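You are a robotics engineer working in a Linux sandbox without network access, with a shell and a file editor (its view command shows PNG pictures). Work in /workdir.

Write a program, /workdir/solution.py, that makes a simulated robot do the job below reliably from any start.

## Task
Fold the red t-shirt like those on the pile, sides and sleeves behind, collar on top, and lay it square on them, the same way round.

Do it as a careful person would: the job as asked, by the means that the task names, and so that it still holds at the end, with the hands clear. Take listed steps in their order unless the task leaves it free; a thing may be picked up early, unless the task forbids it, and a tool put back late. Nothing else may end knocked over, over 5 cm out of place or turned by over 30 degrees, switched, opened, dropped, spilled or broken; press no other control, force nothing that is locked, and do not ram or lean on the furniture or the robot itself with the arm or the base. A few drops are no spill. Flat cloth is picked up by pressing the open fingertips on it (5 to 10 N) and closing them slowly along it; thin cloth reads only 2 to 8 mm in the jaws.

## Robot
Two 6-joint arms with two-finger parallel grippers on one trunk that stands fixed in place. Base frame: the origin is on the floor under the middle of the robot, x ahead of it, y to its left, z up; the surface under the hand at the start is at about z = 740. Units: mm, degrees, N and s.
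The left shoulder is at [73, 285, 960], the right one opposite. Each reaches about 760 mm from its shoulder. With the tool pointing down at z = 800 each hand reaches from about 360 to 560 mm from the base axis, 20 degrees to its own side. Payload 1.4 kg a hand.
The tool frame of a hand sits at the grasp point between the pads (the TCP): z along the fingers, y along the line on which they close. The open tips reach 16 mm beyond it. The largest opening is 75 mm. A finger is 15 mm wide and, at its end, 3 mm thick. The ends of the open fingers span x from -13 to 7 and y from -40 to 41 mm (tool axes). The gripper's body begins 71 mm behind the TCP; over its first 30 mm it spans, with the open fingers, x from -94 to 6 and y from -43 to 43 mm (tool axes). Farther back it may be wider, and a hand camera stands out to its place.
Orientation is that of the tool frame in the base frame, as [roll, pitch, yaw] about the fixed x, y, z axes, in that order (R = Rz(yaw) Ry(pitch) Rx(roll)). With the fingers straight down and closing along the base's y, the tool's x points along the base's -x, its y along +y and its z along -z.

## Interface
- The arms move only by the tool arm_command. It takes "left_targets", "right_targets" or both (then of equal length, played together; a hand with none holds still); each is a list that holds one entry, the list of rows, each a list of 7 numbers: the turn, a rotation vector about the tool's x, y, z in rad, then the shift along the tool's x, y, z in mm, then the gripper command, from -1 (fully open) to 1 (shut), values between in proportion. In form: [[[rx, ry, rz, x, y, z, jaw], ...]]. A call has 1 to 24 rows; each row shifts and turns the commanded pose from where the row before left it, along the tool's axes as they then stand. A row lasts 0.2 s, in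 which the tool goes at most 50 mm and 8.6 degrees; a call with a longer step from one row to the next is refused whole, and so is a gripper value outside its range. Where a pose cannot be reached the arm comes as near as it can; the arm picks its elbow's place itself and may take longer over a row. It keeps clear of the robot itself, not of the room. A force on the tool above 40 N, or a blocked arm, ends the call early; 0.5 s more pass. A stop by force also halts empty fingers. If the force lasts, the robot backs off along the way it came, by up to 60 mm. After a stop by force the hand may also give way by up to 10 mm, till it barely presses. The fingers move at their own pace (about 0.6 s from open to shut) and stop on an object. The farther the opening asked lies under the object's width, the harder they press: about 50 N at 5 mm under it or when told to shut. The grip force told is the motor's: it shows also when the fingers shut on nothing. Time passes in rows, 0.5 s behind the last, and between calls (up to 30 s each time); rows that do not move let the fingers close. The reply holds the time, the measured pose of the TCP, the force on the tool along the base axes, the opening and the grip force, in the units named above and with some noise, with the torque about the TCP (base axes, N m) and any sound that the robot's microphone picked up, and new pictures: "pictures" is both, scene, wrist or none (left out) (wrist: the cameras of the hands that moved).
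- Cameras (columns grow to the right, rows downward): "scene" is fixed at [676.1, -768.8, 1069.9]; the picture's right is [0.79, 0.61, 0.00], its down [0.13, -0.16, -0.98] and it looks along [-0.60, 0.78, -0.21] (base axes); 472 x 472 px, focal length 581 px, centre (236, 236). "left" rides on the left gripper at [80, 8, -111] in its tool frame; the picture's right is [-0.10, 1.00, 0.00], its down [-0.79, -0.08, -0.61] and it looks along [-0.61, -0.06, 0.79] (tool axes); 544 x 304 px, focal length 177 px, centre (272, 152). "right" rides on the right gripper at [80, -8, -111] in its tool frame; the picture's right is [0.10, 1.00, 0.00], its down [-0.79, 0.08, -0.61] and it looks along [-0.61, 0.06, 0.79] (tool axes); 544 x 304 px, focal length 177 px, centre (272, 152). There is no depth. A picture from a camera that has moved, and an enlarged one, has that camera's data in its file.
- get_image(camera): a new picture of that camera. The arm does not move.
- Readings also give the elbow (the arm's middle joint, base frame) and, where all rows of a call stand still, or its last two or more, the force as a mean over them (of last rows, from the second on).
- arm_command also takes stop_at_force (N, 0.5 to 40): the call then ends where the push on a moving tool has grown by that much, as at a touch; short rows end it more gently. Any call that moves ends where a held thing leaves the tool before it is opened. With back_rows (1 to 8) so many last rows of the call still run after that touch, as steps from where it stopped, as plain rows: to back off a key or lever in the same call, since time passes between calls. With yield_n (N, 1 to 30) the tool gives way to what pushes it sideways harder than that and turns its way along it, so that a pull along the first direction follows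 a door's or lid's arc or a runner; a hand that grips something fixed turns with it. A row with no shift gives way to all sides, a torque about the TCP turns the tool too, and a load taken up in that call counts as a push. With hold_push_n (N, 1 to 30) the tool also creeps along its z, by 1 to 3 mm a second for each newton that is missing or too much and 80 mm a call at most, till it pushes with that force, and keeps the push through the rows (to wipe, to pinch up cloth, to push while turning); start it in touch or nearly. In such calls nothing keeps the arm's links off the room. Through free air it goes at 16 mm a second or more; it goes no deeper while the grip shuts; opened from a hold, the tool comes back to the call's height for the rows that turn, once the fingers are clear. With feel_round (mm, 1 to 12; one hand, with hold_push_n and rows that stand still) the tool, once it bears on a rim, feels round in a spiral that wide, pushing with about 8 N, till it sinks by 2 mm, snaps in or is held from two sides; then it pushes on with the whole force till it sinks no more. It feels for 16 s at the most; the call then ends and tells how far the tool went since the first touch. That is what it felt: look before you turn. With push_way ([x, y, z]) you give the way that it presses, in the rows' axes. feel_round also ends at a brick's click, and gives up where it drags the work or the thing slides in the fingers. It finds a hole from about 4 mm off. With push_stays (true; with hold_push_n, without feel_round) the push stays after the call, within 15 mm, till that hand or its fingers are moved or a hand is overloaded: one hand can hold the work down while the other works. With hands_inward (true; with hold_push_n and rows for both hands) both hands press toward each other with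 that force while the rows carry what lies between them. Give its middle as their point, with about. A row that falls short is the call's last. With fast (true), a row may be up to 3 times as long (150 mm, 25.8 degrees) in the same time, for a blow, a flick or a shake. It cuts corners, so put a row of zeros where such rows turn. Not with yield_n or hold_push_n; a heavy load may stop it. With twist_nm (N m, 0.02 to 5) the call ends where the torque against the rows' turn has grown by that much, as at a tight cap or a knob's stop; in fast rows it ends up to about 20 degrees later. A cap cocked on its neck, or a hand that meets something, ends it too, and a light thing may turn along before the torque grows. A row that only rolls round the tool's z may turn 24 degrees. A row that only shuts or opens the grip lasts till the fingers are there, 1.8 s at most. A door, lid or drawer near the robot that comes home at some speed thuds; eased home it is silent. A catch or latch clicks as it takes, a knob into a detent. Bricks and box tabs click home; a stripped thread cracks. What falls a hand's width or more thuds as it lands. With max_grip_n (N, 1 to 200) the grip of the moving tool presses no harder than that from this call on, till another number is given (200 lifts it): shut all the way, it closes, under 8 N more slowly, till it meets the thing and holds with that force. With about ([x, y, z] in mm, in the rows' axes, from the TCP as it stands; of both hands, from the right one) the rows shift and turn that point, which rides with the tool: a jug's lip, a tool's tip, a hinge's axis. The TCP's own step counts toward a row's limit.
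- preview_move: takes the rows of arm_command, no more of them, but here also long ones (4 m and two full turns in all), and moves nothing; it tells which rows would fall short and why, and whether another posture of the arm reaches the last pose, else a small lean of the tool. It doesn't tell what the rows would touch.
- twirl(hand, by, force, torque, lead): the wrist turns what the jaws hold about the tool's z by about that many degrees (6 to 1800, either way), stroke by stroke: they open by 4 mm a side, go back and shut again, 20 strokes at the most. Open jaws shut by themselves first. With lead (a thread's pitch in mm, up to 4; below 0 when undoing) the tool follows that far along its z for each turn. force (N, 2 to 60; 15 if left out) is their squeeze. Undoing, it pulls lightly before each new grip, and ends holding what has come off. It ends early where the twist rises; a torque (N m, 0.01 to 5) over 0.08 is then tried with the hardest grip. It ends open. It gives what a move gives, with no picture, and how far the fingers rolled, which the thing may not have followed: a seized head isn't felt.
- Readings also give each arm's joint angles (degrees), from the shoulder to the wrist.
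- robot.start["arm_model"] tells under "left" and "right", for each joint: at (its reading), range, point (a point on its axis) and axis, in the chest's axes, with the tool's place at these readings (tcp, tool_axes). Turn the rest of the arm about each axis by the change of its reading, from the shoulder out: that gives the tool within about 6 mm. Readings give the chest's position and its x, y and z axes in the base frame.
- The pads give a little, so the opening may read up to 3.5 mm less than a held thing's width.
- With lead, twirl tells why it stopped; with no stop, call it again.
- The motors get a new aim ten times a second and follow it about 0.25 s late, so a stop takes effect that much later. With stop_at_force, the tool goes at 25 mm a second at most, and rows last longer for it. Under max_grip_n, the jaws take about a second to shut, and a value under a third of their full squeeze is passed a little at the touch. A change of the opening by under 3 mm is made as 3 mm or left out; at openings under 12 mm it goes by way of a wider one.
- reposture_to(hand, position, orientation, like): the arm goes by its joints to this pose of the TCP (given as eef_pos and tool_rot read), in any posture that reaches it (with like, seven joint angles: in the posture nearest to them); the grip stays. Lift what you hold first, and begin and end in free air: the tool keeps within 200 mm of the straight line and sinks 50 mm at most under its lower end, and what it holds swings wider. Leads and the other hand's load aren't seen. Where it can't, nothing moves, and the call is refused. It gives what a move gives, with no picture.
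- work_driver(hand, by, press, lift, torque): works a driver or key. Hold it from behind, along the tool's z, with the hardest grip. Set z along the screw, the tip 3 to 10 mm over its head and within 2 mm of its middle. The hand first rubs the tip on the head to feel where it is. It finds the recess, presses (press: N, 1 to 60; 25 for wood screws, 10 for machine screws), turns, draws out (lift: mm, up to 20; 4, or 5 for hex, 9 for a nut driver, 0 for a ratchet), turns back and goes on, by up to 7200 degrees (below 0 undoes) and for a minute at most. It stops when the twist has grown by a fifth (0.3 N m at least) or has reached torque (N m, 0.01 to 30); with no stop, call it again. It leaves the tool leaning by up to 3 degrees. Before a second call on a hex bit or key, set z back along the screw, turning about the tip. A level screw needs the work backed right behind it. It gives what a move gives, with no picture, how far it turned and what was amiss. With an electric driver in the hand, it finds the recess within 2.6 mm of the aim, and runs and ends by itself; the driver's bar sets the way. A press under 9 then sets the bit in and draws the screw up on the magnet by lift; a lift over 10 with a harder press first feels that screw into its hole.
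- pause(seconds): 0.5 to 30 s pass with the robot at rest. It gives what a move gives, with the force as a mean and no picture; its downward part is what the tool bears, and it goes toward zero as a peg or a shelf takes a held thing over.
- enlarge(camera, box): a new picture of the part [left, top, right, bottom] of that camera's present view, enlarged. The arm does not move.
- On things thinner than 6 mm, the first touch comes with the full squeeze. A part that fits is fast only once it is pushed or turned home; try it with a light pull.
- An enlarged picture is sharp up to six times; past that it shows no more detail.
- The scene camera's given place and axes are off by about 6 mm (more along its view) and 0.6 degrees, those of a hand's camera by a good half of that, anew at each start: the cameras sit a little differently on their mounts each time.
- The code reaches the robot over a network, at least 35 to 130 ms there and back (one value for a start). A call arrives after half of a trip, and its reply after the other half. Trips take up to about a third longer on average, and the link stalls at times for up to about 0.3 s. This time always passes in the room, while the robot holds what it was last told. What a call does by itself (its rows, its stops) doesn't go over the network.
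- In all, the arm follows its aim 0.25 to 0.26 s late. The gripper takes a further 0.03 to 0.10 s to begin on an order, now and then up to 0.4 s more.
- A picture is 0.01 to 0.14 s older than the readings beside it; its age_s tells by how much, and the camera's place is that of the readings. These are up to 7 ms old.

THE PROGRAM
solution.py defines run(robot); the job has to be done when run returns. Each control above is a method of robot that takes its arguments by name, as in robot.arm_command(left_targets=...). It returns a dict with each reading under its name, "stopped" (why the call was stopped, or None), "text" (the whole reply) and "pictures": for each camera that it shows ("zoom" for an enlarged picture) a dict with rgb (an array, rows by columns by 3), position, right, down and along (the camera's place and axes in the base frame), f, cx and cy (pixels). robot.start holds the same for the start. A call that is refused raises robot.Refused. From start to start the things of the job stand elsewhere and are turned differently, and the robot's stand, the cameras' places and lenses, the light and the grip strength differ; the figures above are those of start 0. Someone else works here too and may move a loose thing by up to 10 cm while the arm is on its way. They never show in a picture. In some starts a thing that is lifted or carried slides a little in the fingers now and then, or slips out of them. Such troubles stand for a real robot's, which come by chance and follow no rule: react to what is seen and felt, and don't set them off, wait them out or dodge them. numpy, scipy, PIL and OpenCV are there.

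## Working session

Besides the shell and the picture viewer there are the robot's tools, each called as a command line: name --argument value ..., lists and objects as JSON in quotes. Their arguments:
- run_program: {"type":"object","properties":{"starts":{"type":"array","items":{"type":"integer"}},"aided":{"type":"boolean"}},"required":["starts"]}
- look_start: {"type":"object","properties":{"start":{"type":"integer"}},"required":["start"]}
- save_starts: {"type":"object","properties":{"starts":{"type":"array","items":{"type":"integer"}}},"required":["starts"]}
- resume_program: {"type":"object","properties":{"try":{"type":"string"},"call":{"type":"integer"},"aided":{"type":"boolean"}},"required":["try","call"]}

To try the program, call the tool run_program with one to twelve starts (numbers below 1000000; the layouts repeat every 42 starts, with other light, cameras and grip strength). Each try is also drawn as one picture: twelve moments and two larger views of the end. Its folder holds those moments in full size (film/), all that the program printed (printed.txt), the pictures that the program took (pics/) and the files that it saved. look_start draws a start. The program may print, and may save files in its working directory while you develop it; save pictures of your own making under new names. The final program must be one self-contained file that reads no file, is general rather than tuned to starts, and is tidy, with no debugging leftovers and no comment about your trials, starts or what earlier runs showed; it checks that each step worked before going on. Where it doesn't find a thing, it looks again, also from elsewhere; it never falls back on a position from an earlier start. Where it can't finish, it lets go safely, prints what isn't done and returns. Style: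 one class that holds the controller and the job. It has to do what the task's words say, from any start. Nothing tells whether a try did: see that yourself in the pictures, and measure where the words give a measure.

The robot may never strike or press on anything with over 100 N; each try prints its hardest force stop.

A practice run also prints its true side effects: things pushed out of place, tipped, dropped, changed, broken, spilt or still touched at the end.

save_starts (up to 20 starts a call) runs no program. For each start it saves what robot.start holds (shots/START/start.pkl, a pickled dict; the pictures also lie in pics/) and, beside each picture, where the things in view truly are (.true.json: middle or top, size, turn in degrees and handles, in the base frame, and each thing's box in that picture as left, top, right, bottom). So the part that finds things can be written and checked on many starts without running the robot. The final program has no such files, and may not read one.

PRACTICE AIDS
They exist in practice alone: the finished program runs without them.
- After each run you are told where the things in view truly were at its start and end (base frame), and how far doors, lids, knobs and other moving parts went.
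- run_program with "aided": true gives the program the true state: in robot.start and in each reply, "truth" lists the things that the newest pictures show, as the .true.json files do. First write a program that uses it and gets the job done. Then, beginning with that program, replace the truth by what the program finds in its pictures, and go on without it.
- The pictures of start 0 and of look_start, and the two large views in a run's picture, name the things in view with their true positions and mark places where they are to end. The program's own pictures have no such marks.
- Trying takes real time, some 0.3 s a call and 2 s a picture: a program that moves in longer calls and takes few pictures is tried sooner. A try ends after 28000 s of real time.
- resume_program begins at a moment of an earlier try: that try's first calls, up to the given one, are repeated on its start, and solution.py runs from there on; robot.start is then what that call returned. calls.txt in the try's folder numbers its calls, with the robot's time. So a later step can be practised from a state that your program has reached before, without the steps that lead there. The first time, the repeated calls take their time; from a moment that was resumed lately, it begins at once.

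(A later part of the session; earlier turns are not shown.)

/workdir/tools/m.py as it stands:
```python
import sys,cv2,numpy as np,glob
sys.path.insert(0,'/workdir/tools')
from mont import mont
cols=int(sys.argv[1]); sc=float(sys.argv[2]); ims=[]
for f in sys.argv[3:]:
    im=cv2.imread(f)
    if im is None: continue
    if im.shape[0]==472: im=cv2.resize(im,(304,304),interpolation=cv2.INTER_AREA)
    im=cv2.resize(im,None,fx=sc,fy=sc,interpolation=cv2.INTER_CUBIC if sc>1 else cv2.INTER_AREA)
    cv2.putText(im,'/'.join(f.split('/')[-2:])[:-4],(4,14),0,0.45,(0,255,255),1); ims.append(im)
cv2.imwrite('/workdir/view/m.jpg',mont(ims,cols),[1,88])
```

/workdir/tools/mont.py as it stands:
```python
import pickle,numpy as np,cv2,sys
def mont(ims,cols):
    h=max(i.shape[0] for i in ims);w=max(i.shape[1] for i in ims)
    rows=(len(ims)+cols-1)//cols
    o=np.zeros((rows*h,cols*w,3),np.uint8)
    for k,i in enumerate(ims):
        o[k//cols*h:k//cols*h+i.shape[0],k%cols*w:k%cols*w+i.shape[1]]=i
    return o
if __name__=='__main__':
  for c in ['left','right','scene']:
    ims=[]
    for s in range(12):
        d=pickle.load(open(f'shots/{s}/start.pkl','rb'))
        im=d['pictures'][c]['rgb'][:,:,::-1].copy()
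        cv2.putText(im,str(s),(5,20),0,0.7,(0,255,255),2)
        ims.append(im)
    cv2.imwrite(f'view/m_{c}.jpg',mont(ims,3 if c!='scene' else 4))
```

run_program --starts '[96,97,98,99,100,101,102,103,104,105,106,107]' --aided true

```text
start 96: the program ran to its end; ended at 122 s after 71 calls; force stops 0; side effects: party tee is still touched; picture: runs/014_start96/film.png
truly, at the start (base frame, mm): red t-shirt middle [463.0, -308.0, 776.0], its own corners (two of the hem, then the upper outer ends) [[483.0, -231.0, 745.0], [468.0, -303.0, 745.0], [354.0, -324.0, 745.0], [553.0, -280.0, 745.0]], the middle of its top edge [414.0, -381.0, 749.0], 21% lying open; folded red t-shirt middle [340.0, 11.0, 771.0], turned -91.0 degrees; folded red t-shirt middle [350.0, 13.0, 750.0], turned -94.0 degrees; shirt basket middle [455.0, -302.0, 780.0], turned 162.0 degrees
truly, at the end (base frame, mm): red t-shirt middle [419.0, -314.0, 1092.0], its own corners (two of the hem, then the upper outer ends) [[437.0, -85.0, 1175.0], [389.0, -282.0, 1015.0], [420.0, -485.0, 1208.0], [400.0, -224.0, 880.0]], the middle of its top edge [395.0, -446.0, 1006.0], 19% lying open; folded red t-shirt middle [340.0, 11.0, 771.0], turned -91.0 degrees

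start 97: the program ran to its end; ended at 161 s after 93 calls; force stops 0; side effects: none; picture: runs/014_start97/film.png
truly, at the start (base frame, mm): red t-shirt middle [436.0, -325.0, 776.0], its own corners (two of the hem, then the upper outer ends) [[436.0, -246.0, 745.0], [440.0, -318.0, 745.0], [336.0, -370.0, 745.0], [516.0, -274.0, 745.0]], the middle of its top edge [409.0, -408.0, 749.0], 21% lying open; folded red t-shirt middle [369.0, -3.0, 771.0], turned -89.0 degrees; folded red t-shirt middle [379.0, 0.0, 750.0], turned -92.0 degrees; shirt basket middle [427.0, -321.0, 780.0], turned 177.0 degrees
truly, at the end (base frame, mm): red t-shirt middle [576.0, -296.0, 754.0], its own corners (two of the hem, then the upper outer ends) [[547.0, -124.0, 743.0], [635.0, -280.0, 766.0], [472.0, -461.0, 759.0], [541.0, -171.0, 742.0]], the middle of its top edge [465.0, -252.0, 747.0], 35% lying open; folded red t-shirt middle [369.0, -3.0, 771.0], turned -89.0 degrees; folded red t-shirt middle [379.0, 0.0, 750.0], turned -92.0 degrees

start 98: the program ran to its end; ended at 178 s after 101 calls; force stops 0; side effects: none; picture: runs/014_start98/film.png
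truly, at the start (base frame, mm): red t-shirt middle [423.0, -359.0, 776.0], its own corners (two of the hem, then the upper outer ends) [[425.0, -280.0, 745.0], [427.0, -352.0, 745.0], [321.0, -401.0, 745.0], [504.0, -310.0, 745.0]], the middle of its top edge [393.0, -441.0, 749.0], 21% lying open; folded red t-shirt middle [362.0, -44.0, 771.0], turned -96.0 degrees; shirt basket middle [414.0, -355.0, 780.0], turned 176.0 degrees; folded red t-shirt middle [372.0, -46.0, 750.0], turned -99.0 degrees
truly, at the end (base frame, mm): red t-shirt middle [555.0, -342.0, 754.0], its own corners (two of the hem, then the upper outer ends) [[564.0, -132.0, 742.0], [610.0, -311.0, 754.0], [466.0, -525.0, 750.0], [486.0, -248.0, 744.0]], the middle of its top edge [453.0, -302.0, 749.0], 35% lying open; folded red t-shirt middle [362.0, -44.0, 771.0], turned -96.0 degrees; folded red t-shirt middle [372.0, -46.0, 750.0], turned -99.0 degrees

start 99: the program ran to its end; ended at 134 s after 83 calls; force stops 0; side effects: party tee is still touched; picture: runs/014_start99/film.png
truly, at the start (base frame, mm): red t-shirt middle [440.0, -311.0, 776.0], its own corners (two of the hem, then the upper outer ends) [[449.0, -232.0, 745.0], [445.0, -305.0, 745.0], [335.0, -343.0, 745.0], [525.0, -269.0, 745.0]], the middle of its top edge [403.0, -390.0, 749.0], 21% lying open; shirt basket middle [431.0, -306.0, 780.0], turned 171.0 degrees; folded red t-shirt middle [360.0, -29.0, 771.0], turned -96.0 degrees; folded red t-shirt middle [370.0, -32.0, 750.0], turned -98.0 degrees
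truly, at the end (base frame, mm): red t-shirt middle [421.0, -344.0, 748.0], its own corners (two of the hem, then the upper outer ends) [[570.0, -120.0, 762.0], [356.0, -288.0, 756.0], [456.0, -552.0, 755.0], [241.0, -192.0, 744.0]], the middle of its top edge [285.0, -448.0, 742.0], 65% lying open; folded red t-shirt middle [370.0, -32.0, 750.0], turned -98.0 degrees; folded red t-shirt middle [360.0, -29.0, 771.0], turned -96.0 degrees; white card box inner wall middle [616.0, -135.0, 408.0], turned to -0.0 degrees (shut 90.0, open 0.0); white card box front wall middle [616.0, -195.0, 408.0], turned to -0.0 degrees (shut 90.0, open 0.0); white card box right front ear middle [503.0, -195.0, 408.0], turned to -0.0 degrees (shut 90.0, open 0.0); gold letter y middle [519.0, -30.0, 415.0], turned -83.0 degrees; shirt basket middle [330.0, -836.0, 780.0], turned 115.0 degrees; white card box middle [616.0, -303.0, 408.0], turned -180.0 degrees; white card box right side middle [503.0, -303.0, 408.0], turned to -0.0 degrees (shut 90.0, open 0.0); white card box left side middle [729.0, -303.0, 408.0], turned to -0.0 degrees (shut 90.0, open 0.0); packing board middle [724.0, -330.0, 401.0], turned -90.0 degrees
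truly, parts that move: white card box right front ear turns from 90 (shut) to 0 (open) degrees: -0 at the start, -0 to -0 on the way, -0 at the end; white card box right side turns from 90 (shut) to 0 (open) degrees: -0 at the start, -0 to -0 on the way, -0 at the end; white card box front wall turns from 90 (shut) to 0 (open) degrees: -0 at the start, -0 to -0 on the way, -0 at the end; white card box inner wall turns from 90 (shut) to 0 (open) degrees: -0 at the start, -0 to -0 on the way, -0 at the end; white card box right lid wing turns from 90 (shut) to 0 (open) degrees: 0 at the start, 0 to 0 on the way, 0 at the end; white card box right back ear turns from 90 (shut) to 0 (open) degrees: 0 at the start, 0 to 0 on the way, 0 at the end; white card box lid turns from 90 (shut) to 0 (open) degrees: 0 at the start, 0 to 0 on the way, 0 at the end; white card box lid flap turns from 90 (shut) to 0 (open) degrees: 0 at the start, 0 to 0 on the way, 0 at the end

start 100: the program ran to its end; ended at 173 s after 98 calls; force stops 0; side effects: none; picture: runs/014_start100/film.png
truly, at the start (base frame, mm): red t-shirt middle [442.0, -307.0, 776.0], its own corners (two of the hem, then the upper outer ends) [[432.0, -228.0, 745.0], [445.0, -300.0, 745.0], [346.0, -362.0, 745.0], [515.0, -247.0, 745.0]], the middle of its top edge [423.0, -392.0, 749.0], 20% lying open; shirt basket middle [432.0, -304.0, 780.0], turned -176.0 degrees; folded red t-shirt middle [359.0, -51.0, 771.0], turned -85.0 degrees
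truly, at the end (base frame, mm): red t-shirt middle [557.0, -326.0, 754.0], its own corners (two of the hem, then the upper outer ends) [[550.0, -130.0, 742.0], [602.0, -278.0, 777.0], [488.0, -549.0, 748.0], [510.0, -215.0, 742.0]], the middle of its top edge [440.0, -298.0, 747.0], 37% lying open; folded red t-shirt middle [359.0, -51.0, 771.0], turned -85.0 degrees; folded red t-shirt middle [371.0, -43.0, 750.0], turned -87.0 degrees

start 101: the program ran to its end; ended at 160 s after 93 calls; force stops 0; side effects: none; picture: runs/014_start101/film.png
truly, at the start (base frame, mm): red t-shirt middle [423.0, -329.0, 776.0], its own corners (two of the hem, then the upper outer ends) [[389.0, -257.0, 745.0], [424.0, -321.0, 745.0], [351.0, -412.0, 745.0], [473.0, -249.0, 745.0]], the middle of its top edge [434.0, -416.0, 749.0], 20% lying open; folded red t-shirt middle [368.0, -21.0, 771.0], turned -86.0 degrees; shirt basket middle [413.0, -329.0, 780.0], turned -158.0 degrees; folded red t-shirt middle [380.0, -14.0, 750.0], turned -88.0 degrees
truly, at the end (base frame, mm): red t-shirt middle [551.0, -326.0, 755.0], its own corners (two of the hem, then the upper outer ends) [[575.0, -121.0, 747.0], [609.0, -268.0, 771.0], [457.0, -536.0, 755.0], [516.0, -208.0, 742.0]], the middle of its top edge [446.0, -321.0, 744.0], 35% lying open; folded red t-shirt middle [368.0, -21.0, 771.0], turned -86.0 degrees; folded red t-shirt middle [380.0, -14.0, 750.0], turned -88.0 degrees

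start 102: the program ran to its end; ended at 178 s after 96 calls; force stops 0; side effects: none; picture: runs/014_start102/film.png
truly, at the start (base frame, mm): red t-shirt middle [435.0, -262.0, 776.0], its own corners (two of the hem, then the upper outer ends) [[429.0, -183.0, 745.0], [438.0, -255.0, 745.0], [337.0, -312.0, 745.0], [511.0, -206.0, 745.0]], the middle of its top edge [412.0, -347.0, 749.0], 20% lying open; shirt basket middle [425.0, -259.0, 780.0], turned -179.0 degrees; folded red t-shirt middle [346.0, 3.0, 771.0], turned -88.0 degrees; folded red t-shirt middle [357.0, 8.0, 750.0], turned -91.0 degrees
truly, at the end (base frame, mm): red t-shirt middle [572.0, -319.0, 754.0], its own corners (two of the hem, then the upper outer ends) [[579.0, -101.0, 744.0], [633.0, -305.0, 769.0], [445.0, -493.0, 759.0], [524.0, -233.0, 741.0]], the middle of its top edge [499.0, -266.0, 749.0], 34% lying open; folded red t-shirt middle [346.0, 3.0, 771.0], turned -88.0 degrees; folded red t-shirt middle [357.0, 8.0, 750.0], turned -91.0 degrees; shirt basket middle [322.0, -844.0, 780.0], turned 115.0 degrees

start 103: the program ran to its end; ended at 123 s after 70 calls; force stops 0; side effects: party tee is still touched; picture: runs/014_start103/film.png
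truly, at the start (base frame, mm): red t-shirt middle [417.0, -305.0, 776.0], its own corners (two of the hem, then the upper outer ends) [[399.0, -228.0, 745.0], [419.0, -298.0, 745.0], [329.0, -371.0, 745.0], [483.0, -237.0, 745.0]], the middle of its top edge [409.0, -392.0, 749.0], 20% lying open; folded red t-shirt middle [359.0, 11.0, 771.0], turned -89.0 degrees; folded red t-shirt middle [369.0, 15.0, 750.0], turned -92.0 degrees; shirt basket middle [408.0, -304.0, 780.0], turned -170.0 degrees
truly, at the end (base frame, mm): red t-shirt middle [407.0, -297.0, 1102.0], its own corners (two of the hem, then the upper outer ends) [[412.0, -71.0, 1188.0], [370.0, -274.0, 1015.0], [422.0, -484.0, 1202.0], [415.0, -189.0, 898.0]], the middle of its top edge [420.0, -424.0, 1000.0], 18% lying open; folded red t-shirt middle [359.0, 11.0, 771.0], turned -89.0 degrees

start 104: the program ran to its end; ended at 141 s after 85 calls; force stops 0; side effects: party tee is still touched; picture: runs/014_start104/film.png
truly, at the start (base frame, mm): red t-shirt middle [422.0, -310.0, 776.0], its own corners (two of the hem, then the upper outer ends) [[395.0, -235.0, 745.0], [423.0, -302.0, 745.0], [340.0, -384.0, 745.0], [480.0, -236.0, 745.0]], the middle of its top edge [422.0, -397.0, 749.0], 21% lying open; folded red t-shirt middle [338.0, 2.0, 771.0], turned -90.0 degrees; folded red t-shirt middle [348.0, 5.0, 750.0], turned -92.0 degrees; shirt basket middle [412.0, -309.0, 780.0], turned -164.0 degrees
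truly, at the end (base frame, mm): red t-shirt middle [423.0, -309.0, 747.0], its own corners (two of the hem, then the upper outer ends) [[583.0, -103.0, 754.0], [366.0, -258.0, 756.0], [451.0, -536.0, 751.0], [275.0, -143.0, 745.0]], the middle of its top edge [274.0, -398.0, 742.0], 62% lying open; folded red t-shirt middle [348.0, 5.0, 750.0], turned -92.0 degrees; folded red t-shirt middle [338.0, 2.0, 771.0], turned -90.0 degrees

start 105: the program ran to its end; ended at 159 s after 95 calls; force stops 0; side effects: none; picture: runs/014_start105/film.png
truly, at the start (base frame, mm): red t-shirt middle [408.0, -347.0, 776.0], its own corners (two of the hem, then the upper outer ends) [[414.0, -268.0, 745.0], [412.0, -340.0, 745.0], [304.0, -383.0, 745.0], [491.0, -302.0, 745.0]], the middle of its top edge [374.0, -427.0, 749.0], 21% lying open; folded red t-shirt middle [364.0, -70.0, 771.0], turned -84.0 degrees; shirt basket middle [399.0, -343.0, 780.0], turned 173.0 degrees; folded red t-shirt middle [376.0, -61.0, 750.0], turned -86.0 degrees
truly, at the end (base frame, mm): red t-shirt middle [552.0, -368.0, 752.0], its own corners (two of the hem, then the upper outer ends) [[552.0, -137.0, 748.0], [601.0, -330.0, 760.0], [461.0, -565.0, 748.0], [472.0, -283.0, 744.0]], the middle of its top edge [455.0, -334.0, 747.0], 40% lying open; folded red t-shirt middle [364.0, -70.0, 771.0], turned -84.0 degrees; folded red t-shirt middle [376.0, -61.0, 750.0], turned -86.0 degrees

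start 106: the program ran to its end; ended at 138 s after 86 calls; force stops 0; side effects: party tee is still touched; picture: runs/014_start106/film.png
truly, at the start (base frame, mm): red t-shirt middle [415.0, -337.0, 776.0], its own corners (two of the hem, then the upper outer ends) [[428.0, -259.0, 745.0], [420.0, -331.0, 745.0], [308.0, -364.0, 745.0], [502.0, -300.0, 745.0]], the middle of its top edge [374.0, -414.0, 749.0], 21% lying open; shirt basket middle [407.0, -332.0, 780.0], turned 167.0 degrees; folded red t-shirt middle [343.0, -64.0, 771.0], turned -85.0 degrees; folded red t-shirt middle [355.0, -57.0, 750.0], turned -88.0 degrees
truly, at the end (base frame, mm): red t-shirt middle [421.0, -382.0, 747.0], its own corners (two of the hem, then the upper outer ends) [[563.0, -149.0, 744.0], [363.0, -341.0, 754.0], [489.0, -606.0, 765.0], [241.0, -243.0, 745.0]], the middle of its top edge [287.0, -497.0, 742.0], 66% lying open; folded red t-shirt middle [355.0, -57.0, 750.0], turned -88.0 degrees; folded red t-shirt middle [343.0, -64.0, 771.0], turned -85.0 degrees

start 107: the program ran to its end; ended at 168 s after 94 calls; force stops 0; side effects: none; picture: runs/014_start107/film.png
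truly, at the start (base frame, mm): red t-shirt middle [466.0, -315.0, 776.0], its own corners (two of the hem, then the upper outer ends) [[434.0, -243.0, 745.0], [467.0, -308.0, 745.0], [391.0, -396.0, 745.0], [519.0, -237.0, 745.0]], the middle of its top edge [474.0, -403.0, 749.0], 20% lying open; folded red t-shirt middle [347.0, -8.0, 771.0], turned -92.0 degrees; folded red t-shirt middle [357.0, -7.0, 750.0], turned -95.0 degrees; shirt basket middle [456.0, -316.0, 780.0], turned -159.0 degrees
truly, at the end (base frame, mm): red t-shirt middle [583.0, -326.0, 754.0], its own corners (two of the hem, then the upper outer ends) [[575.0, -108.0, 745.0], [643.0, -328.0, 789.0], [464.0, -504.0, 751.0], [534.0, -246.0, 742.0]], the middle of its top edge [513.0, -274.0, 744.0], 35% lying open; folded red t-shirt middle [347.0, -8.0, 771.0], turned -92.0 degrees; folded red t-shirt middle [357.0, -7.0, 750.0], turned -95.0 degrees; shirt basket middle [320.0, -830.0, 780.0], turned 116.0 degrees
```

```bash
cd /workdir; for s in 96 97 98 99 100 101 102 103 104 105 106 107; do echo "== $s"; grep -vE "cal off|pile Place|heap corner|edges|File|\^\^|Traceback|aim" runs/014_start$s/log.txt | cut -c1-210 | grep -vE "^    "; done
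```

```text
== 96
96 heap pinch r [ 234.4 -782.5  756.5] [ 3.7 -6.2 -8.7] lean 7 r 513 t 4.4 7.0 3.1 42.9
111 hang corner 0 error [-3.6 -6.5  9. ]
120 hang caught 3.6 [25.1  2.2  1.4] span 395.06220560051736
core.Setback: the right hand cannot reach [ 119. -363. 1069.]
== 97
95 heap pinch r [ 234.3 -782.5  759.9] [ 2.4 -0.3 -2.1] lean 8 r 513 t 4.0 7.4 3.2 55.8
108 hang corner 0 error [  3.1 -20.8   3.8]
112 hang caught 1.8 [ 23.4   6.7 -37.3] span 395.5253933966343
118 lay ready [ 281.5   -8.3 1070.3] [ 138.6 -383.9 1064.7] [[283, 21, 1097], [192, -146, 923], [142, -381, 1065], [236, -92, 776], [161, -320, 862]]
121 lay laid [ 586.9 -120.9  757. ] [ 447.6 -508.3  760.8] [[575, -83, 775], [384, -229, 760], [454, -497, 755], [269, -128, 746], [289, -387, 744]]
128 first open 0.64 neck [ 282.8 -393.3  740. ] 26.1 misfit 1.35 err [-6.6 -6.1 -2. ] print 0 [[400, 149, 35], [163, 103, 20], [101, -185, 23], [105, 244, 7], [9, 3, 2]]
144 unfold pinch r [ 425.5 -267.   760.7] [  1.6   0.1 -13.9] lean 1 r 367 t 9.0 7.4 7.2 11.7
147 unfold out [ 593.4 -131.7  769. ] [ 656.7 -334.9  775.9] [[577, -102, 789], [634, -289, 757], [465, -454, 759], [546, -170, 745], [466, -247, 747]]
161 flat open 0.35 neck [ 571.6 -335.8  740. ] 77.0 misfit 2.25 err [104.2 -92.6  -7. ] print 0 [[210, 71, 3], [78, -49, 26], [-135, 68, 19], [163, 67, 2], [67, 122, 7]]
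== 98
106 heap pinch r [ 229.8 -788.9  760.3] [ 3.2 -2.5 -1.4] lean 10 r 518 t 4.4 6.9 3.0 50.3
123 hang corner 0 error [-0.6 -4.5  8.3]
132 hang caught 3.8 [23.5  4.8 -3.8] span 396.779914520141
137 lay ready [ 266.   -64.6 1069.9] [ 153.7 -451.8 1065. ] [[278, -47, 1063], [180, -232, 896], [154, -456, 1061], [214, -159, 770], [160, -390, 860]]
141 lay laid [ 567.2 -151.2  755.5] [ 459.4 -548.5  761.9] [[572, -127, 744], [344, -299, 757], [466, -548, 755], [234, -201, 746], [285, -457, 744]]
148 first open 0.66 neck [ 280.8 -463.5  740. ] 33.1 misfit 1.64 err [-3.1 -6.9 -2. ] print 0 [[429, 123, 4], [143, 104, 17], [107, -194, 8], [105, 245, 6], [6, 4, 2]]
160 unfold pinch r [ 390.5 -328.9  760.8] [  2.3  -2.  -15. ] lean 1 r 332 t 4.3 7.1 4.3 50.1
164 unfold out [ 574.8 -159.3  764.9] [ 648.2 -364.4  763. ] [[580, -135, 753], [640, -336, 750], [466, -514, 751], [514, -256, 747], [489, -295, 753]]
177 flat open 0.35 neck [ 433.7 -416.8  740. ] 3.8 misfit 1.44 err [ -20.1 -120.2   -9. ] print 0 [[150, 281, 2], [184, 99, 14], [26, -105, 10], [65, 170, 4], [28, 119, 9]]
== 99
98 heap pinch r [ 237.  -790.7  758.4] [ 5.1 -3.7 -2.7] lean 9 r 522 t 8.5 7.0 3.2 52.1
114 hang corner 0 error [8.7 2.7 6.7]
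118 hang caught 2.2 [ 22.1   0.6 -19. ] span 400.3937047492803
123 lay ready [ 276.3  -47.3 1069.7] [ 149.9 -431.9 1064.8] [[279, -33, 1078], [187, -213, 900], [148, -425, 1060], [242, -159, 761], [165, -382, 860]]
126 lay laid [ 575.1 -149.   762.6] [ 453.1 -543.3  757.6] [[566, -119, 758], [354, -289, 756], [453, -537, 754], [238, -193, 745], [285, -449, 742]]
133 first open 0.65 neck [ 243.7 -352.1  740. ] 13.5 misfit 2.04 err [-42.1  95.8  -2. ] print 0 [[372, 149, 22], [125, 36, 16], [160, -244, 15], [36, 156, 4], [19, -103, 2]]
== 100
105 heap pinch r [ 236.2 -785.1  759.9] [ 5.3 -6.3 -7.1] lean 9 r 516 t 14.2 8.4 3.1 60.4
120 hang corner 0 error [-10.1 -10.6   8.2]
129 hang caught 2.4 [ 26.5   2.9 -18.7] span 392.77887507311374
134 lay ready [ 263.5  -72.9 1073.8] [ 152.4 -454.6 1064.8] [[276, -53, 1084], [183, -229, 920], [153, -452, 1063], [224, -183, 763], [157, -403, 869]]
138 lay laid [ 570.3 -159.8  759. ] [ 461.4 -551.5  762.2] [[572, -129, 765], [371, -302, 760], [463, -548, 759], [243, -217, 746], [300, -470, 742]]
144 first open 0.64 neck [ 296.6 -468.1  740. ] 34.9 misfit 0.29 err [-3.8  2.4 -2. ] print 0 [[420, 120, 23], [157, 92, 20], [78, -184, 7], [100, 236, 6], [2, -4, 2]]
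156 unfold pinch r [ 416.6 -333.2  758.8] [  1.7  -0.6 -14.4] lean 1 r 358 t 8.2 7.2 7.0 12.2
160 unfold out [ 574.8 -164.1  762.9] [ 663.9 -360.5  768.1] [[577, -133, 768], [636, -323, 764], [478, -544, 748], [542, -229, 745], [483, -293, 749]]
173 flat open 0.37 neck [ 430.5 -422.   740. ] 9.0 misfit 1.64 err [  -9.8 -125.5   -7. ] print 0 [[164, 271, 2], [193, 117, 37], [37, -133, 8], [112, 193, 2], [29, 122, 7]]
== 101
94 heap pinch r [ 242.2 -790.6  759.3] [ 4.6 -6.  -6.3] lean 10 r 523 t 4.5 5.8 3.2 47.3
107 hang corner 0 error [ -4.9 -25.    0.3]
112 hang caught 2.2 [16.9  2.6 -7.7] span 403.67829253524366
117 lay ready [ 274.2  -35.5 1068.8] [ 145.8 -430.7 1066.4] [[281, -26, 1067], [176, -216, 899], [144, -423, 1064], [211, -158, 760], [158, -383, 866]]
121 lay laid [ 575.6 -135.5  753.2] [ 451.  -533.9  757.3] [[579, -119, 748], [352, -281, 757], [451, -527, 755], [234, -187, 744], [285, -442, 743]]
127 first open 0.66 neck [ 283.  -446.6  740. ] 32.7 misfit 1.59 err [-1.6 -4.9 -2. ] print 0 [[425, 117, 7], [147, 103, 17], [93, -199, 17], [99, 245, 4], [4, 3, 2]]
144 unfold pinch r [ 397.4 -312.7  761.7] [  2.9  -2.5 -17. ] lean 1 r 338 t 9.3 7.0 7.0 12.3
148 unfold out [ 578.9 -138.3  755.2] [ 653.6 -355.9  762.9] [[582, -122, 750], [641, -320, 773], [452, -523, 755], [541, -222, 746], [489, -318, 746]]
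160 flat open 0.35 neck [ 530.  -364.2  740. ] 69.7 misfit 2.56 err [ 82.4 -48.5  -4. ] print 0 [[249, 43, 7], [123, -40, 31], [-181, 9, 15], [147, 68, 2], [17, 94, 4]]
== 102
104 heap pinch r [ 228.7 -787.6  755.3] [ 2.9 -4.9 -2.4] lean 8 r 516 t 4.5 6.4 2.9 53.3
118 hang corner 0 error [-2.8 -6.  10.9]
126 hang caught 3.1 [ 24.4   5.  -28.5] span 397.0562003951615
132 lay ready [ 285.3    1.3 1069.3] [ 135.6 -373.2 1061.2] [[291, 29, 1087], [189, -154, 884], [140, -369, 1065], [259, -89, 779], [161, -306, 861]]
135 lay laid [ 595.7 -126.6  751.7] [ 446.5 -507.1  760.3] [[601, -103, 791], [374, -236, 757], [453, -505, 757], [299, -117, 742], [290, -376, 744]]
143 first open 0.63 neck [ 284.7 -376.   740. ] 19.0 misfit 1.66 err [-3.9 -0.9 -2. ] print 0 [[378, 173, 19], [131, 103, 18], [108, -204, 13], [99, 240, 2], [4, 0, 2]]
160 unfold pinch r [ 414.  -274.   761.1] [  1.8  -2.9 -16. ] lean 1 r 355 t 9.1 8.3 6.2 19.0
164 unfold out [ 601.  -142.2  764.8] [ 655.9 -356.6  761.1] [[591, -104, 771], [650, -323, 758], [448, -483, 759], [546, -231, 741], [517, -262, 755]]
177 flat open 0.34 neck [ 449.4 -372.6  740. ] -11.2 misfit 1.30 err [ -52.2 -113.4   -9. ] print 6 [[76, 299, 4], [168, 109, 29], [20, -112, 19], [47, 159, 1], [29, 121, 9]]
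== 103
102 heap pinch r [ 232.5 -785.5  759.9] [ 2.2 -2.3 -8.3] lean 6 r 515 t 4.2 6.2 2.9 48.6
116 hang corner 0 error [ 4.2 -3.9 12.2]
120 hang caught 2.7 [ 20.9   2.8 -19.2] span 401.6982897306206
core.Setback: the right hand cannot reach [ 132. -371. 1062.]
== 104
95 heap pinch r [ 233.8 -793.1  757.4] [ 2.3 -4.1 -3. ] lean 10 r 523 t 3.4 6.0 3.0 42.3
109 hang corner 0 error [-7.2 -2.4 11.8]
113 hang caught 2.5 [ 25.9   5.6 -19.1] span 399.566307551538
119 lay ready [ 288.7   -1.2 1073.1] [ 133.7 -379.5 1066.6] [[296, 19, 1082], [189, -160, 891], [134, -378, 1063], [254, -103, 764], [159, -317, 861]]
122 lay laid [ 589.9 -128.5  755.2] [ 444.7 -507.9  757.7] [[587, -97, 759], [359, -241, 756], [452, -505, 754], [266, -130, 746], [281, -390, 745]]
129 first open 0.65 neck [ 273.1 -394.1  740. ] 24.9 misfit 1.31 err [-6.4 -5.5 -2. ] print 0 [[410, 141, 14], [142, 103, 16], [107, -201, 9], [105, 243, 6], [8, 2, 2]]
137 unfold pressed [  0.9  -0.9 -16.3] [-0.8, 0.6, 9.3]
  stopped unfold stopped in row 6 (right hand): the held thing left the tool; the commanded pose is now the measured one
core.Setback: stopped in row 6 (right hand): the held thing left the tool
== 105
96 heap pinch r [ 238.7 -785.8  757.8] [ 2.9 -5.4 -6.5] lean 7 r 518 t 4.8 6.3 3.1 39.6
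110 hang corner 0 error [-0.5 -4.6  8.3]
114 hang caught 2.7 [22.6  1.8 -4.4] span 396.0568528919103
120 lay ready [ 250.9 -100.7 1072. ] [ 168.9 -495.1 1064.2] [[264, -86, 1067], [177, -276, 892], [168, -490, 1065], [205, -200, 771], [163, -431, 864]]
123 lay laid [ 548.9 -165.2  755. ] [ 470.2 -565.8  759.9] [[556, -144, 748], [330, -330, 758], [465, -560, 752], [219, -237, 745], [283, -489, 744]]
130 first open 0.66 neck [ 286.3 -496.2  740. ] 37.1 misfit 1.51 err [ 0.8 -7.1 -2. ] print 0 [[427, 119, 8], [135, 106, 18], [91, -198, 12], [102, 248, 5], [4, 6, 2]]
139 unfold pressed [  0.5  -0.2 -16.4] [-0.9, 0.3, 12.5]
142 unfold pinch r [ 378.8 -357.6  760.2] [  2.4  -3.1 -16.5] lean 2 r 324 t 4.6 11.1 3.8 60.2
146 unfold out [ 551.6 -168.7  757.4] [ 647.4 -375.2  763.6] [[560, -148, 751], [637, -344, 754], [459, -551, 750], [499, -281, 748], [485, -327, 751]]
159 flat open 0.4 neck [ 443.4 -459.   740. ] 7.0 misfit 1.40 err [ -14.1 -129.9   -7. ] print 0 [[150, 311, 8], [175, 113, 20], [8, -103, 8], [53, 176, 4], [30, 127, 7]]
== 106
93 heap pinch r [ 232.  -778.8  759.1] [ 3.5 -1.7 -4.3] lean 7 r 509 t 4.4 6.6 3.0 43.6
110 hang corner 0 error [ 0.9 -4.8  9.2]
114 hang caught 3.0 [22.6 -1.1  0.2] span 402.93545635951
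119 lay ready [ 260.8  -94.8 1072.4] [ 160.6 -491.6 1065.8] [[269, -86, 1063], [176, -264, 904], [163, -493, 1061], [200, -197, 766], [164, -434, 856]]
122 lay laid [ 559.  -169.5  756.4] [ 458.2 -573.9  755.4] [[562, -152, 744], [353, -334, 755], [473, -581, 758], [225, -245, 746], [287, -499, 742]]
130 first open 0.68 neck [ 288.4 -501.8  740. ] 36.3 misfit 0.47 err [ 1.  -2.6 -2. ] print 0 [[428, 119, 4], [152, 97, 15], [97, -186, 32], [101, 244, 7], [1, 3, 2]]
135 unfold pressed [  0.9  -0.1 -12.9] [-0.7, 1.1, 10.4]
  stopped unfold stopped in row 6 (right hand): the held thing left the tool; the commanded pose is now the measured one
core.Setback: stopped in row 6 (right hand): the held thing left the tool
== 107
105 heap pinch r [ 222.1 -778.9  759.8] [ 3.5 -2.  -2.9] lean 7 r 506 t 3.6 5.0 3.1 51.7
119 hang corner 0 error [-1.2  6.2  9.3]
123 hang caught 3.1 [ 28.4   0.1 -13.2] span 393.6072023419539
129 lay ready [ 280.8  -19.6 1070.5] [ 143.1 -394.5 1063.9] [[288, 1, 1075], [189, -190, 876], [147, -399, 1062], [243, -115, 762], [163, -336, 855]]
132 lay laid [ 585.3 -130.8  752.3] [ 452.7 -515.6  760. ] [[587, -101, 752], [342, -263, 759], [462, -517, 752], [260, -148, 746], [281, -407, 743]]
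139 first open 0.65 neck [ 277.3 -411.   740. ] 26.6 misfit 1.47 err [-4.  -4.7 -2. ] print 0 [[415, 138, 12], [124, 104, 18], [122, -211, 14], [102, 243, 6], [6, 2, 2]]
148 unfold pressed [  0.4  -0.3 -14.8] [-1.4, -0.1, 12.4]
152 unfold pinch r [ 386.7 -293.   760.4] [  2.6  -2.6 -14.6] lean 1 r 327 t 4.7 12.7 4.9 51.8
156 unfold out [ 590.7 -141.1  761.6] [ 654.  -348.9  762. ] [[592, -113, 760], [643, -315, 765], [465, -503, 751], [549, -244, 744], [515, -268, 747]]
167 flat open 0.35 neck [ 456.3 -382.3  740. ] -13.8 misfit 1.23 err [ -58.1 -109.    -4. ] print 0 [[51, 296, 5], [170, 98, 49], [38, -115, 11], [44, 152, 2], [30, 120, 4]]
```

```bash
cd /workdir; python3 tools/ch.py 5 0.55 runs/014_start*/*_first.png
```

```text
(no output)
```

View /workdir/view/m.jpg

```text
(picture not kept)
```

```bash
cd /workdir; ls runs/014_start101 | grep -v pkl | tail -14 | tr '\n' ' '; python3 tools/m.py 3 0.9 runs/014_start101/*_unfold.png runs/014_start101/*_flat.png runs/014_start105/*_unfold.png runs/014_start105/*_flat.png; grep " unfold " runs/014_start10[146]/trace.txt | grep arm | cut -c16- | sed -E 's/L \[[^R]*R/R/' | cut -c1-200
```

```text
21_hang.png 22_hang.png 23_first.png 24_unfold.png 25_unfold.png 26_flat.png calls.txt film film.png log.txt pics printed.txt solution.py trace.txt 01/trace.txt:77 arm unfold 132.8 1456 R [379, -316, 814] [-0.7, 0.2, 0.1] 46.1 0.0 | [[576.0, -123.0, 747.0], [350.0, -286.0, 757.0], [467.0, -569.0, 757.0], [232.0, -192.0, 744.0]] [283.0, -447.0, 74
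01/trace.txt:78 arm unfold 133.6 1464 R [395, -310, 806] [-1.0, 0.5, -0.3] 46.1 0.1 | [[576.0, -123.0, 747.0], [350.0, -286.0, 757.0], [467.0, -569.0, 757.0], [232.0, -192.0, 744.0]] [283.0, -447.0, 7
01/trace.txt:79 arm unfold 134.6 1476 R [397, -313, 762] [0.5, -0.3, -0.2] 46.1 0.1 | [[576.0, -123.0, 747.0], [350.0, -286.0, 757.0], [467.0, -569.0, 757.0], [232.0, -192.0, 744.0]] [283.0, -447.0, 7
01/trace.txt:80 arm unfold 143.9 1584 R [400, -315, 745] [-0.9, 0.5, 7.0] 7.0 12.3 | [[577.0, -123.0, 747.0], [370.0, -296.0, 758.0], [475.0, -563.0, 758.0], [246.0, -194.0, 743.0]] [278.0, -447.0, 74
01/trace.txt:81 arm unfold 144.7 1593 R [396, -314, 757] [-0.2, -0.2, -0.5] 7.0 11.0 | [[577.0, -123.0, 747.0], [362.0, -291.0, 756.0], [479.0, -561.0, 756.0], [247.0, -193.0, 743.0]] [277.0, -447.0, 
01/trace.txt:82 arm unfold 147.7 1640 R [654, -356, 763] [-1.6, 1.8, 1.1] 6.4 7.9 | [[580.0, -127.0, 750.0], [639.0, -325.0, 773.0], [450.0, -528.0, 755.0], [539.0, -227.0, 746.0]] [487.0, -323.0, 746
01/trace.txt:85 arm unfold 149.2 1670 R [609, -316, 765] [0.5, -0.1, 1.3] 6.4 7.1 | [[579.0, -126.0, 749.0], [607.0, -287.0, 772.0], [455.0, -534.0, 755.0], [526.0, -211.0, 742.0]] [454.0, -322.0, 745
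01/trace.txt:86 arm unfold 150.1 1692 R [607, -313, 760] [-0.3, -0.5, 2.7] 40.0 0.1 | [[578.0, -125.0, 748.0], [616.0, -275.0, 764.0], [455.0, -534.0, 755.0], [525.0, -211.0, 743.0]] [454.0, -322.0, 7
01/trace.txt:87 arm unfold 151.5 1713 R [594, -302, 820] [-1.3, -0.8, 0.0] 40.3 0.0 | [[578.0, -125.0, 748.0], [610.0, -268.0, 771.0], [457.0, -536.0, 755.0], [516.0, -208.0, 742.0]] [446.0, -321.0, 7
01/trace.txt:88 arm unfold 152.5 1723 R [594, -302, 820] [-1.2, -0.5, -0.4] 40.3 0.0 | [[578.0, -123.0, 746.0], [610.0, -268.0, 771.0], [457.0, -536.0, 755.0], [516.0, -208.0, 742.0]] [446.0, -321.0, 
01/trace.txt:89 arm unfold 154.0 1734 R [594, -302, 820] [-0.7, -0.6, 0.3] 40.3 0.1 | [[575.0, -121.0, 747.0], [609.0, -268.0, 771.0], [457.0, -536.0, 755.0], [516.0, -208.0, 742.0]] [446.0, -321.0, 7
01/trace.txt:90 arm unfold 156.0 1736 R [594, -302, 820] [-0.4, 0.4, -0.3] 40.3 0.0 | [[575.0, -121.0, 747.0], [609.0, -268.0, 771.0], [457.0, -536.0, 755.0], [516.0, -208.0, 742.0]] [446.0, -321.0, 7
04/trace.txt:81 arm unfold 134.4 1479 R [398, -275, 812] [0.0, 0.4, 0.3] 46.2 0.0 | [[583.0, -103.0, 754.0], [356.0, -250.0, 756.0], [452.0, -541.0, 749.0], [264.0, -139.0, 746.0]] [277.0, -398.0, 742
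04/trace.txt:82 arm unfold 135.4 1490 R [403, -276, 758] [-0.6, -0.5, 0.7] 46.2 0.1 | [[583.0, -103.0, 754.0], [356.0, -250.0, 756.0], [452.0, -541.0, 749.0], [264.0, -139.0, 746.0]] [277.0, -398.0, 7
04/trace.txt:83 arm unfold 136.2 1497 R [398, -278, 759] [0.9, -0.2, -0.6] 46.2 0.0 | [[583.0, -103.0, 754.0], [356.0, -250.0, 756.0], [452.0, -541.0, 749.0], [264.0, -139.0, 746.0]] [277.0, -398.0, 7
04/trace.txt:84 arm unfold 137.4 1510 R [399, -278, 743] [-0.8, 0.6, 9.3] 46.2 0.1 | [[583.0, -103.0, 754.0], [358.0, -252.0, 757.0], [452.0, -541.0, 749.0], [264.0, -139.0, 746.0]] [277.0, -398.0, 74
04/trace.txt:85 arm unfold 140.6 1546 R [401, -280, 748] [-0.2, 0.7, 0.0] 17.0 0.2 | [[583.0, -103.0, 754.0], [366.0, -258.0, 756.0], [451.0, -536.0, 751.0], [275.0, -143.0, 745.0]] [274.0, -398.0, 74
06/trace.txt:83 arm unfold 132.8 1535 R [396, -366, 810] [-1.2, -0.5, 1.4] 45.9 0.0 | [[563.0, -149.0, 744.0], [354.0, -331.0, 755.0], [477.0, -591.0, 772.0], [226.0, -242.0, 747.0]] [288.0, -496.0, 7
06/trace.txt:84 arm unfold 133.7 1545 R [398, -365, 759] [-1.5, 1.3, 0.2] 45.9 0.0 | [[563.0, -149.0, 744.0], [354.0, -331.0, 755.0], [477.0, -591.0, 772.0], [226.0, -242.0, 747.0]] [288.0, -496.0, 74
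06/trace.txt:85 arm unfold 134.7 1557 R [399, -365, 746] [-0.7, 1.1, 10.4] 45.5 0.0 | [[563.0, -149.0, 744.0], [355.0, -333.0, 755.0], [477.0, -591.0, 772.0], [226.0, -242.0, 747.0]] [288.0, -496.0, 7
06/trace.txt:86 arm unfold 137.8 1603 R [400, -368, 748] [0.7, -1.4, 0.9] 19.5 0.0 | [[563.0, -149.0, 744.0], [363.0, -341.0, 754.0], [489.0, -606.0, 765.0], [241.0, -243.0, 745.0]] [287.0, -497.0, 74
```

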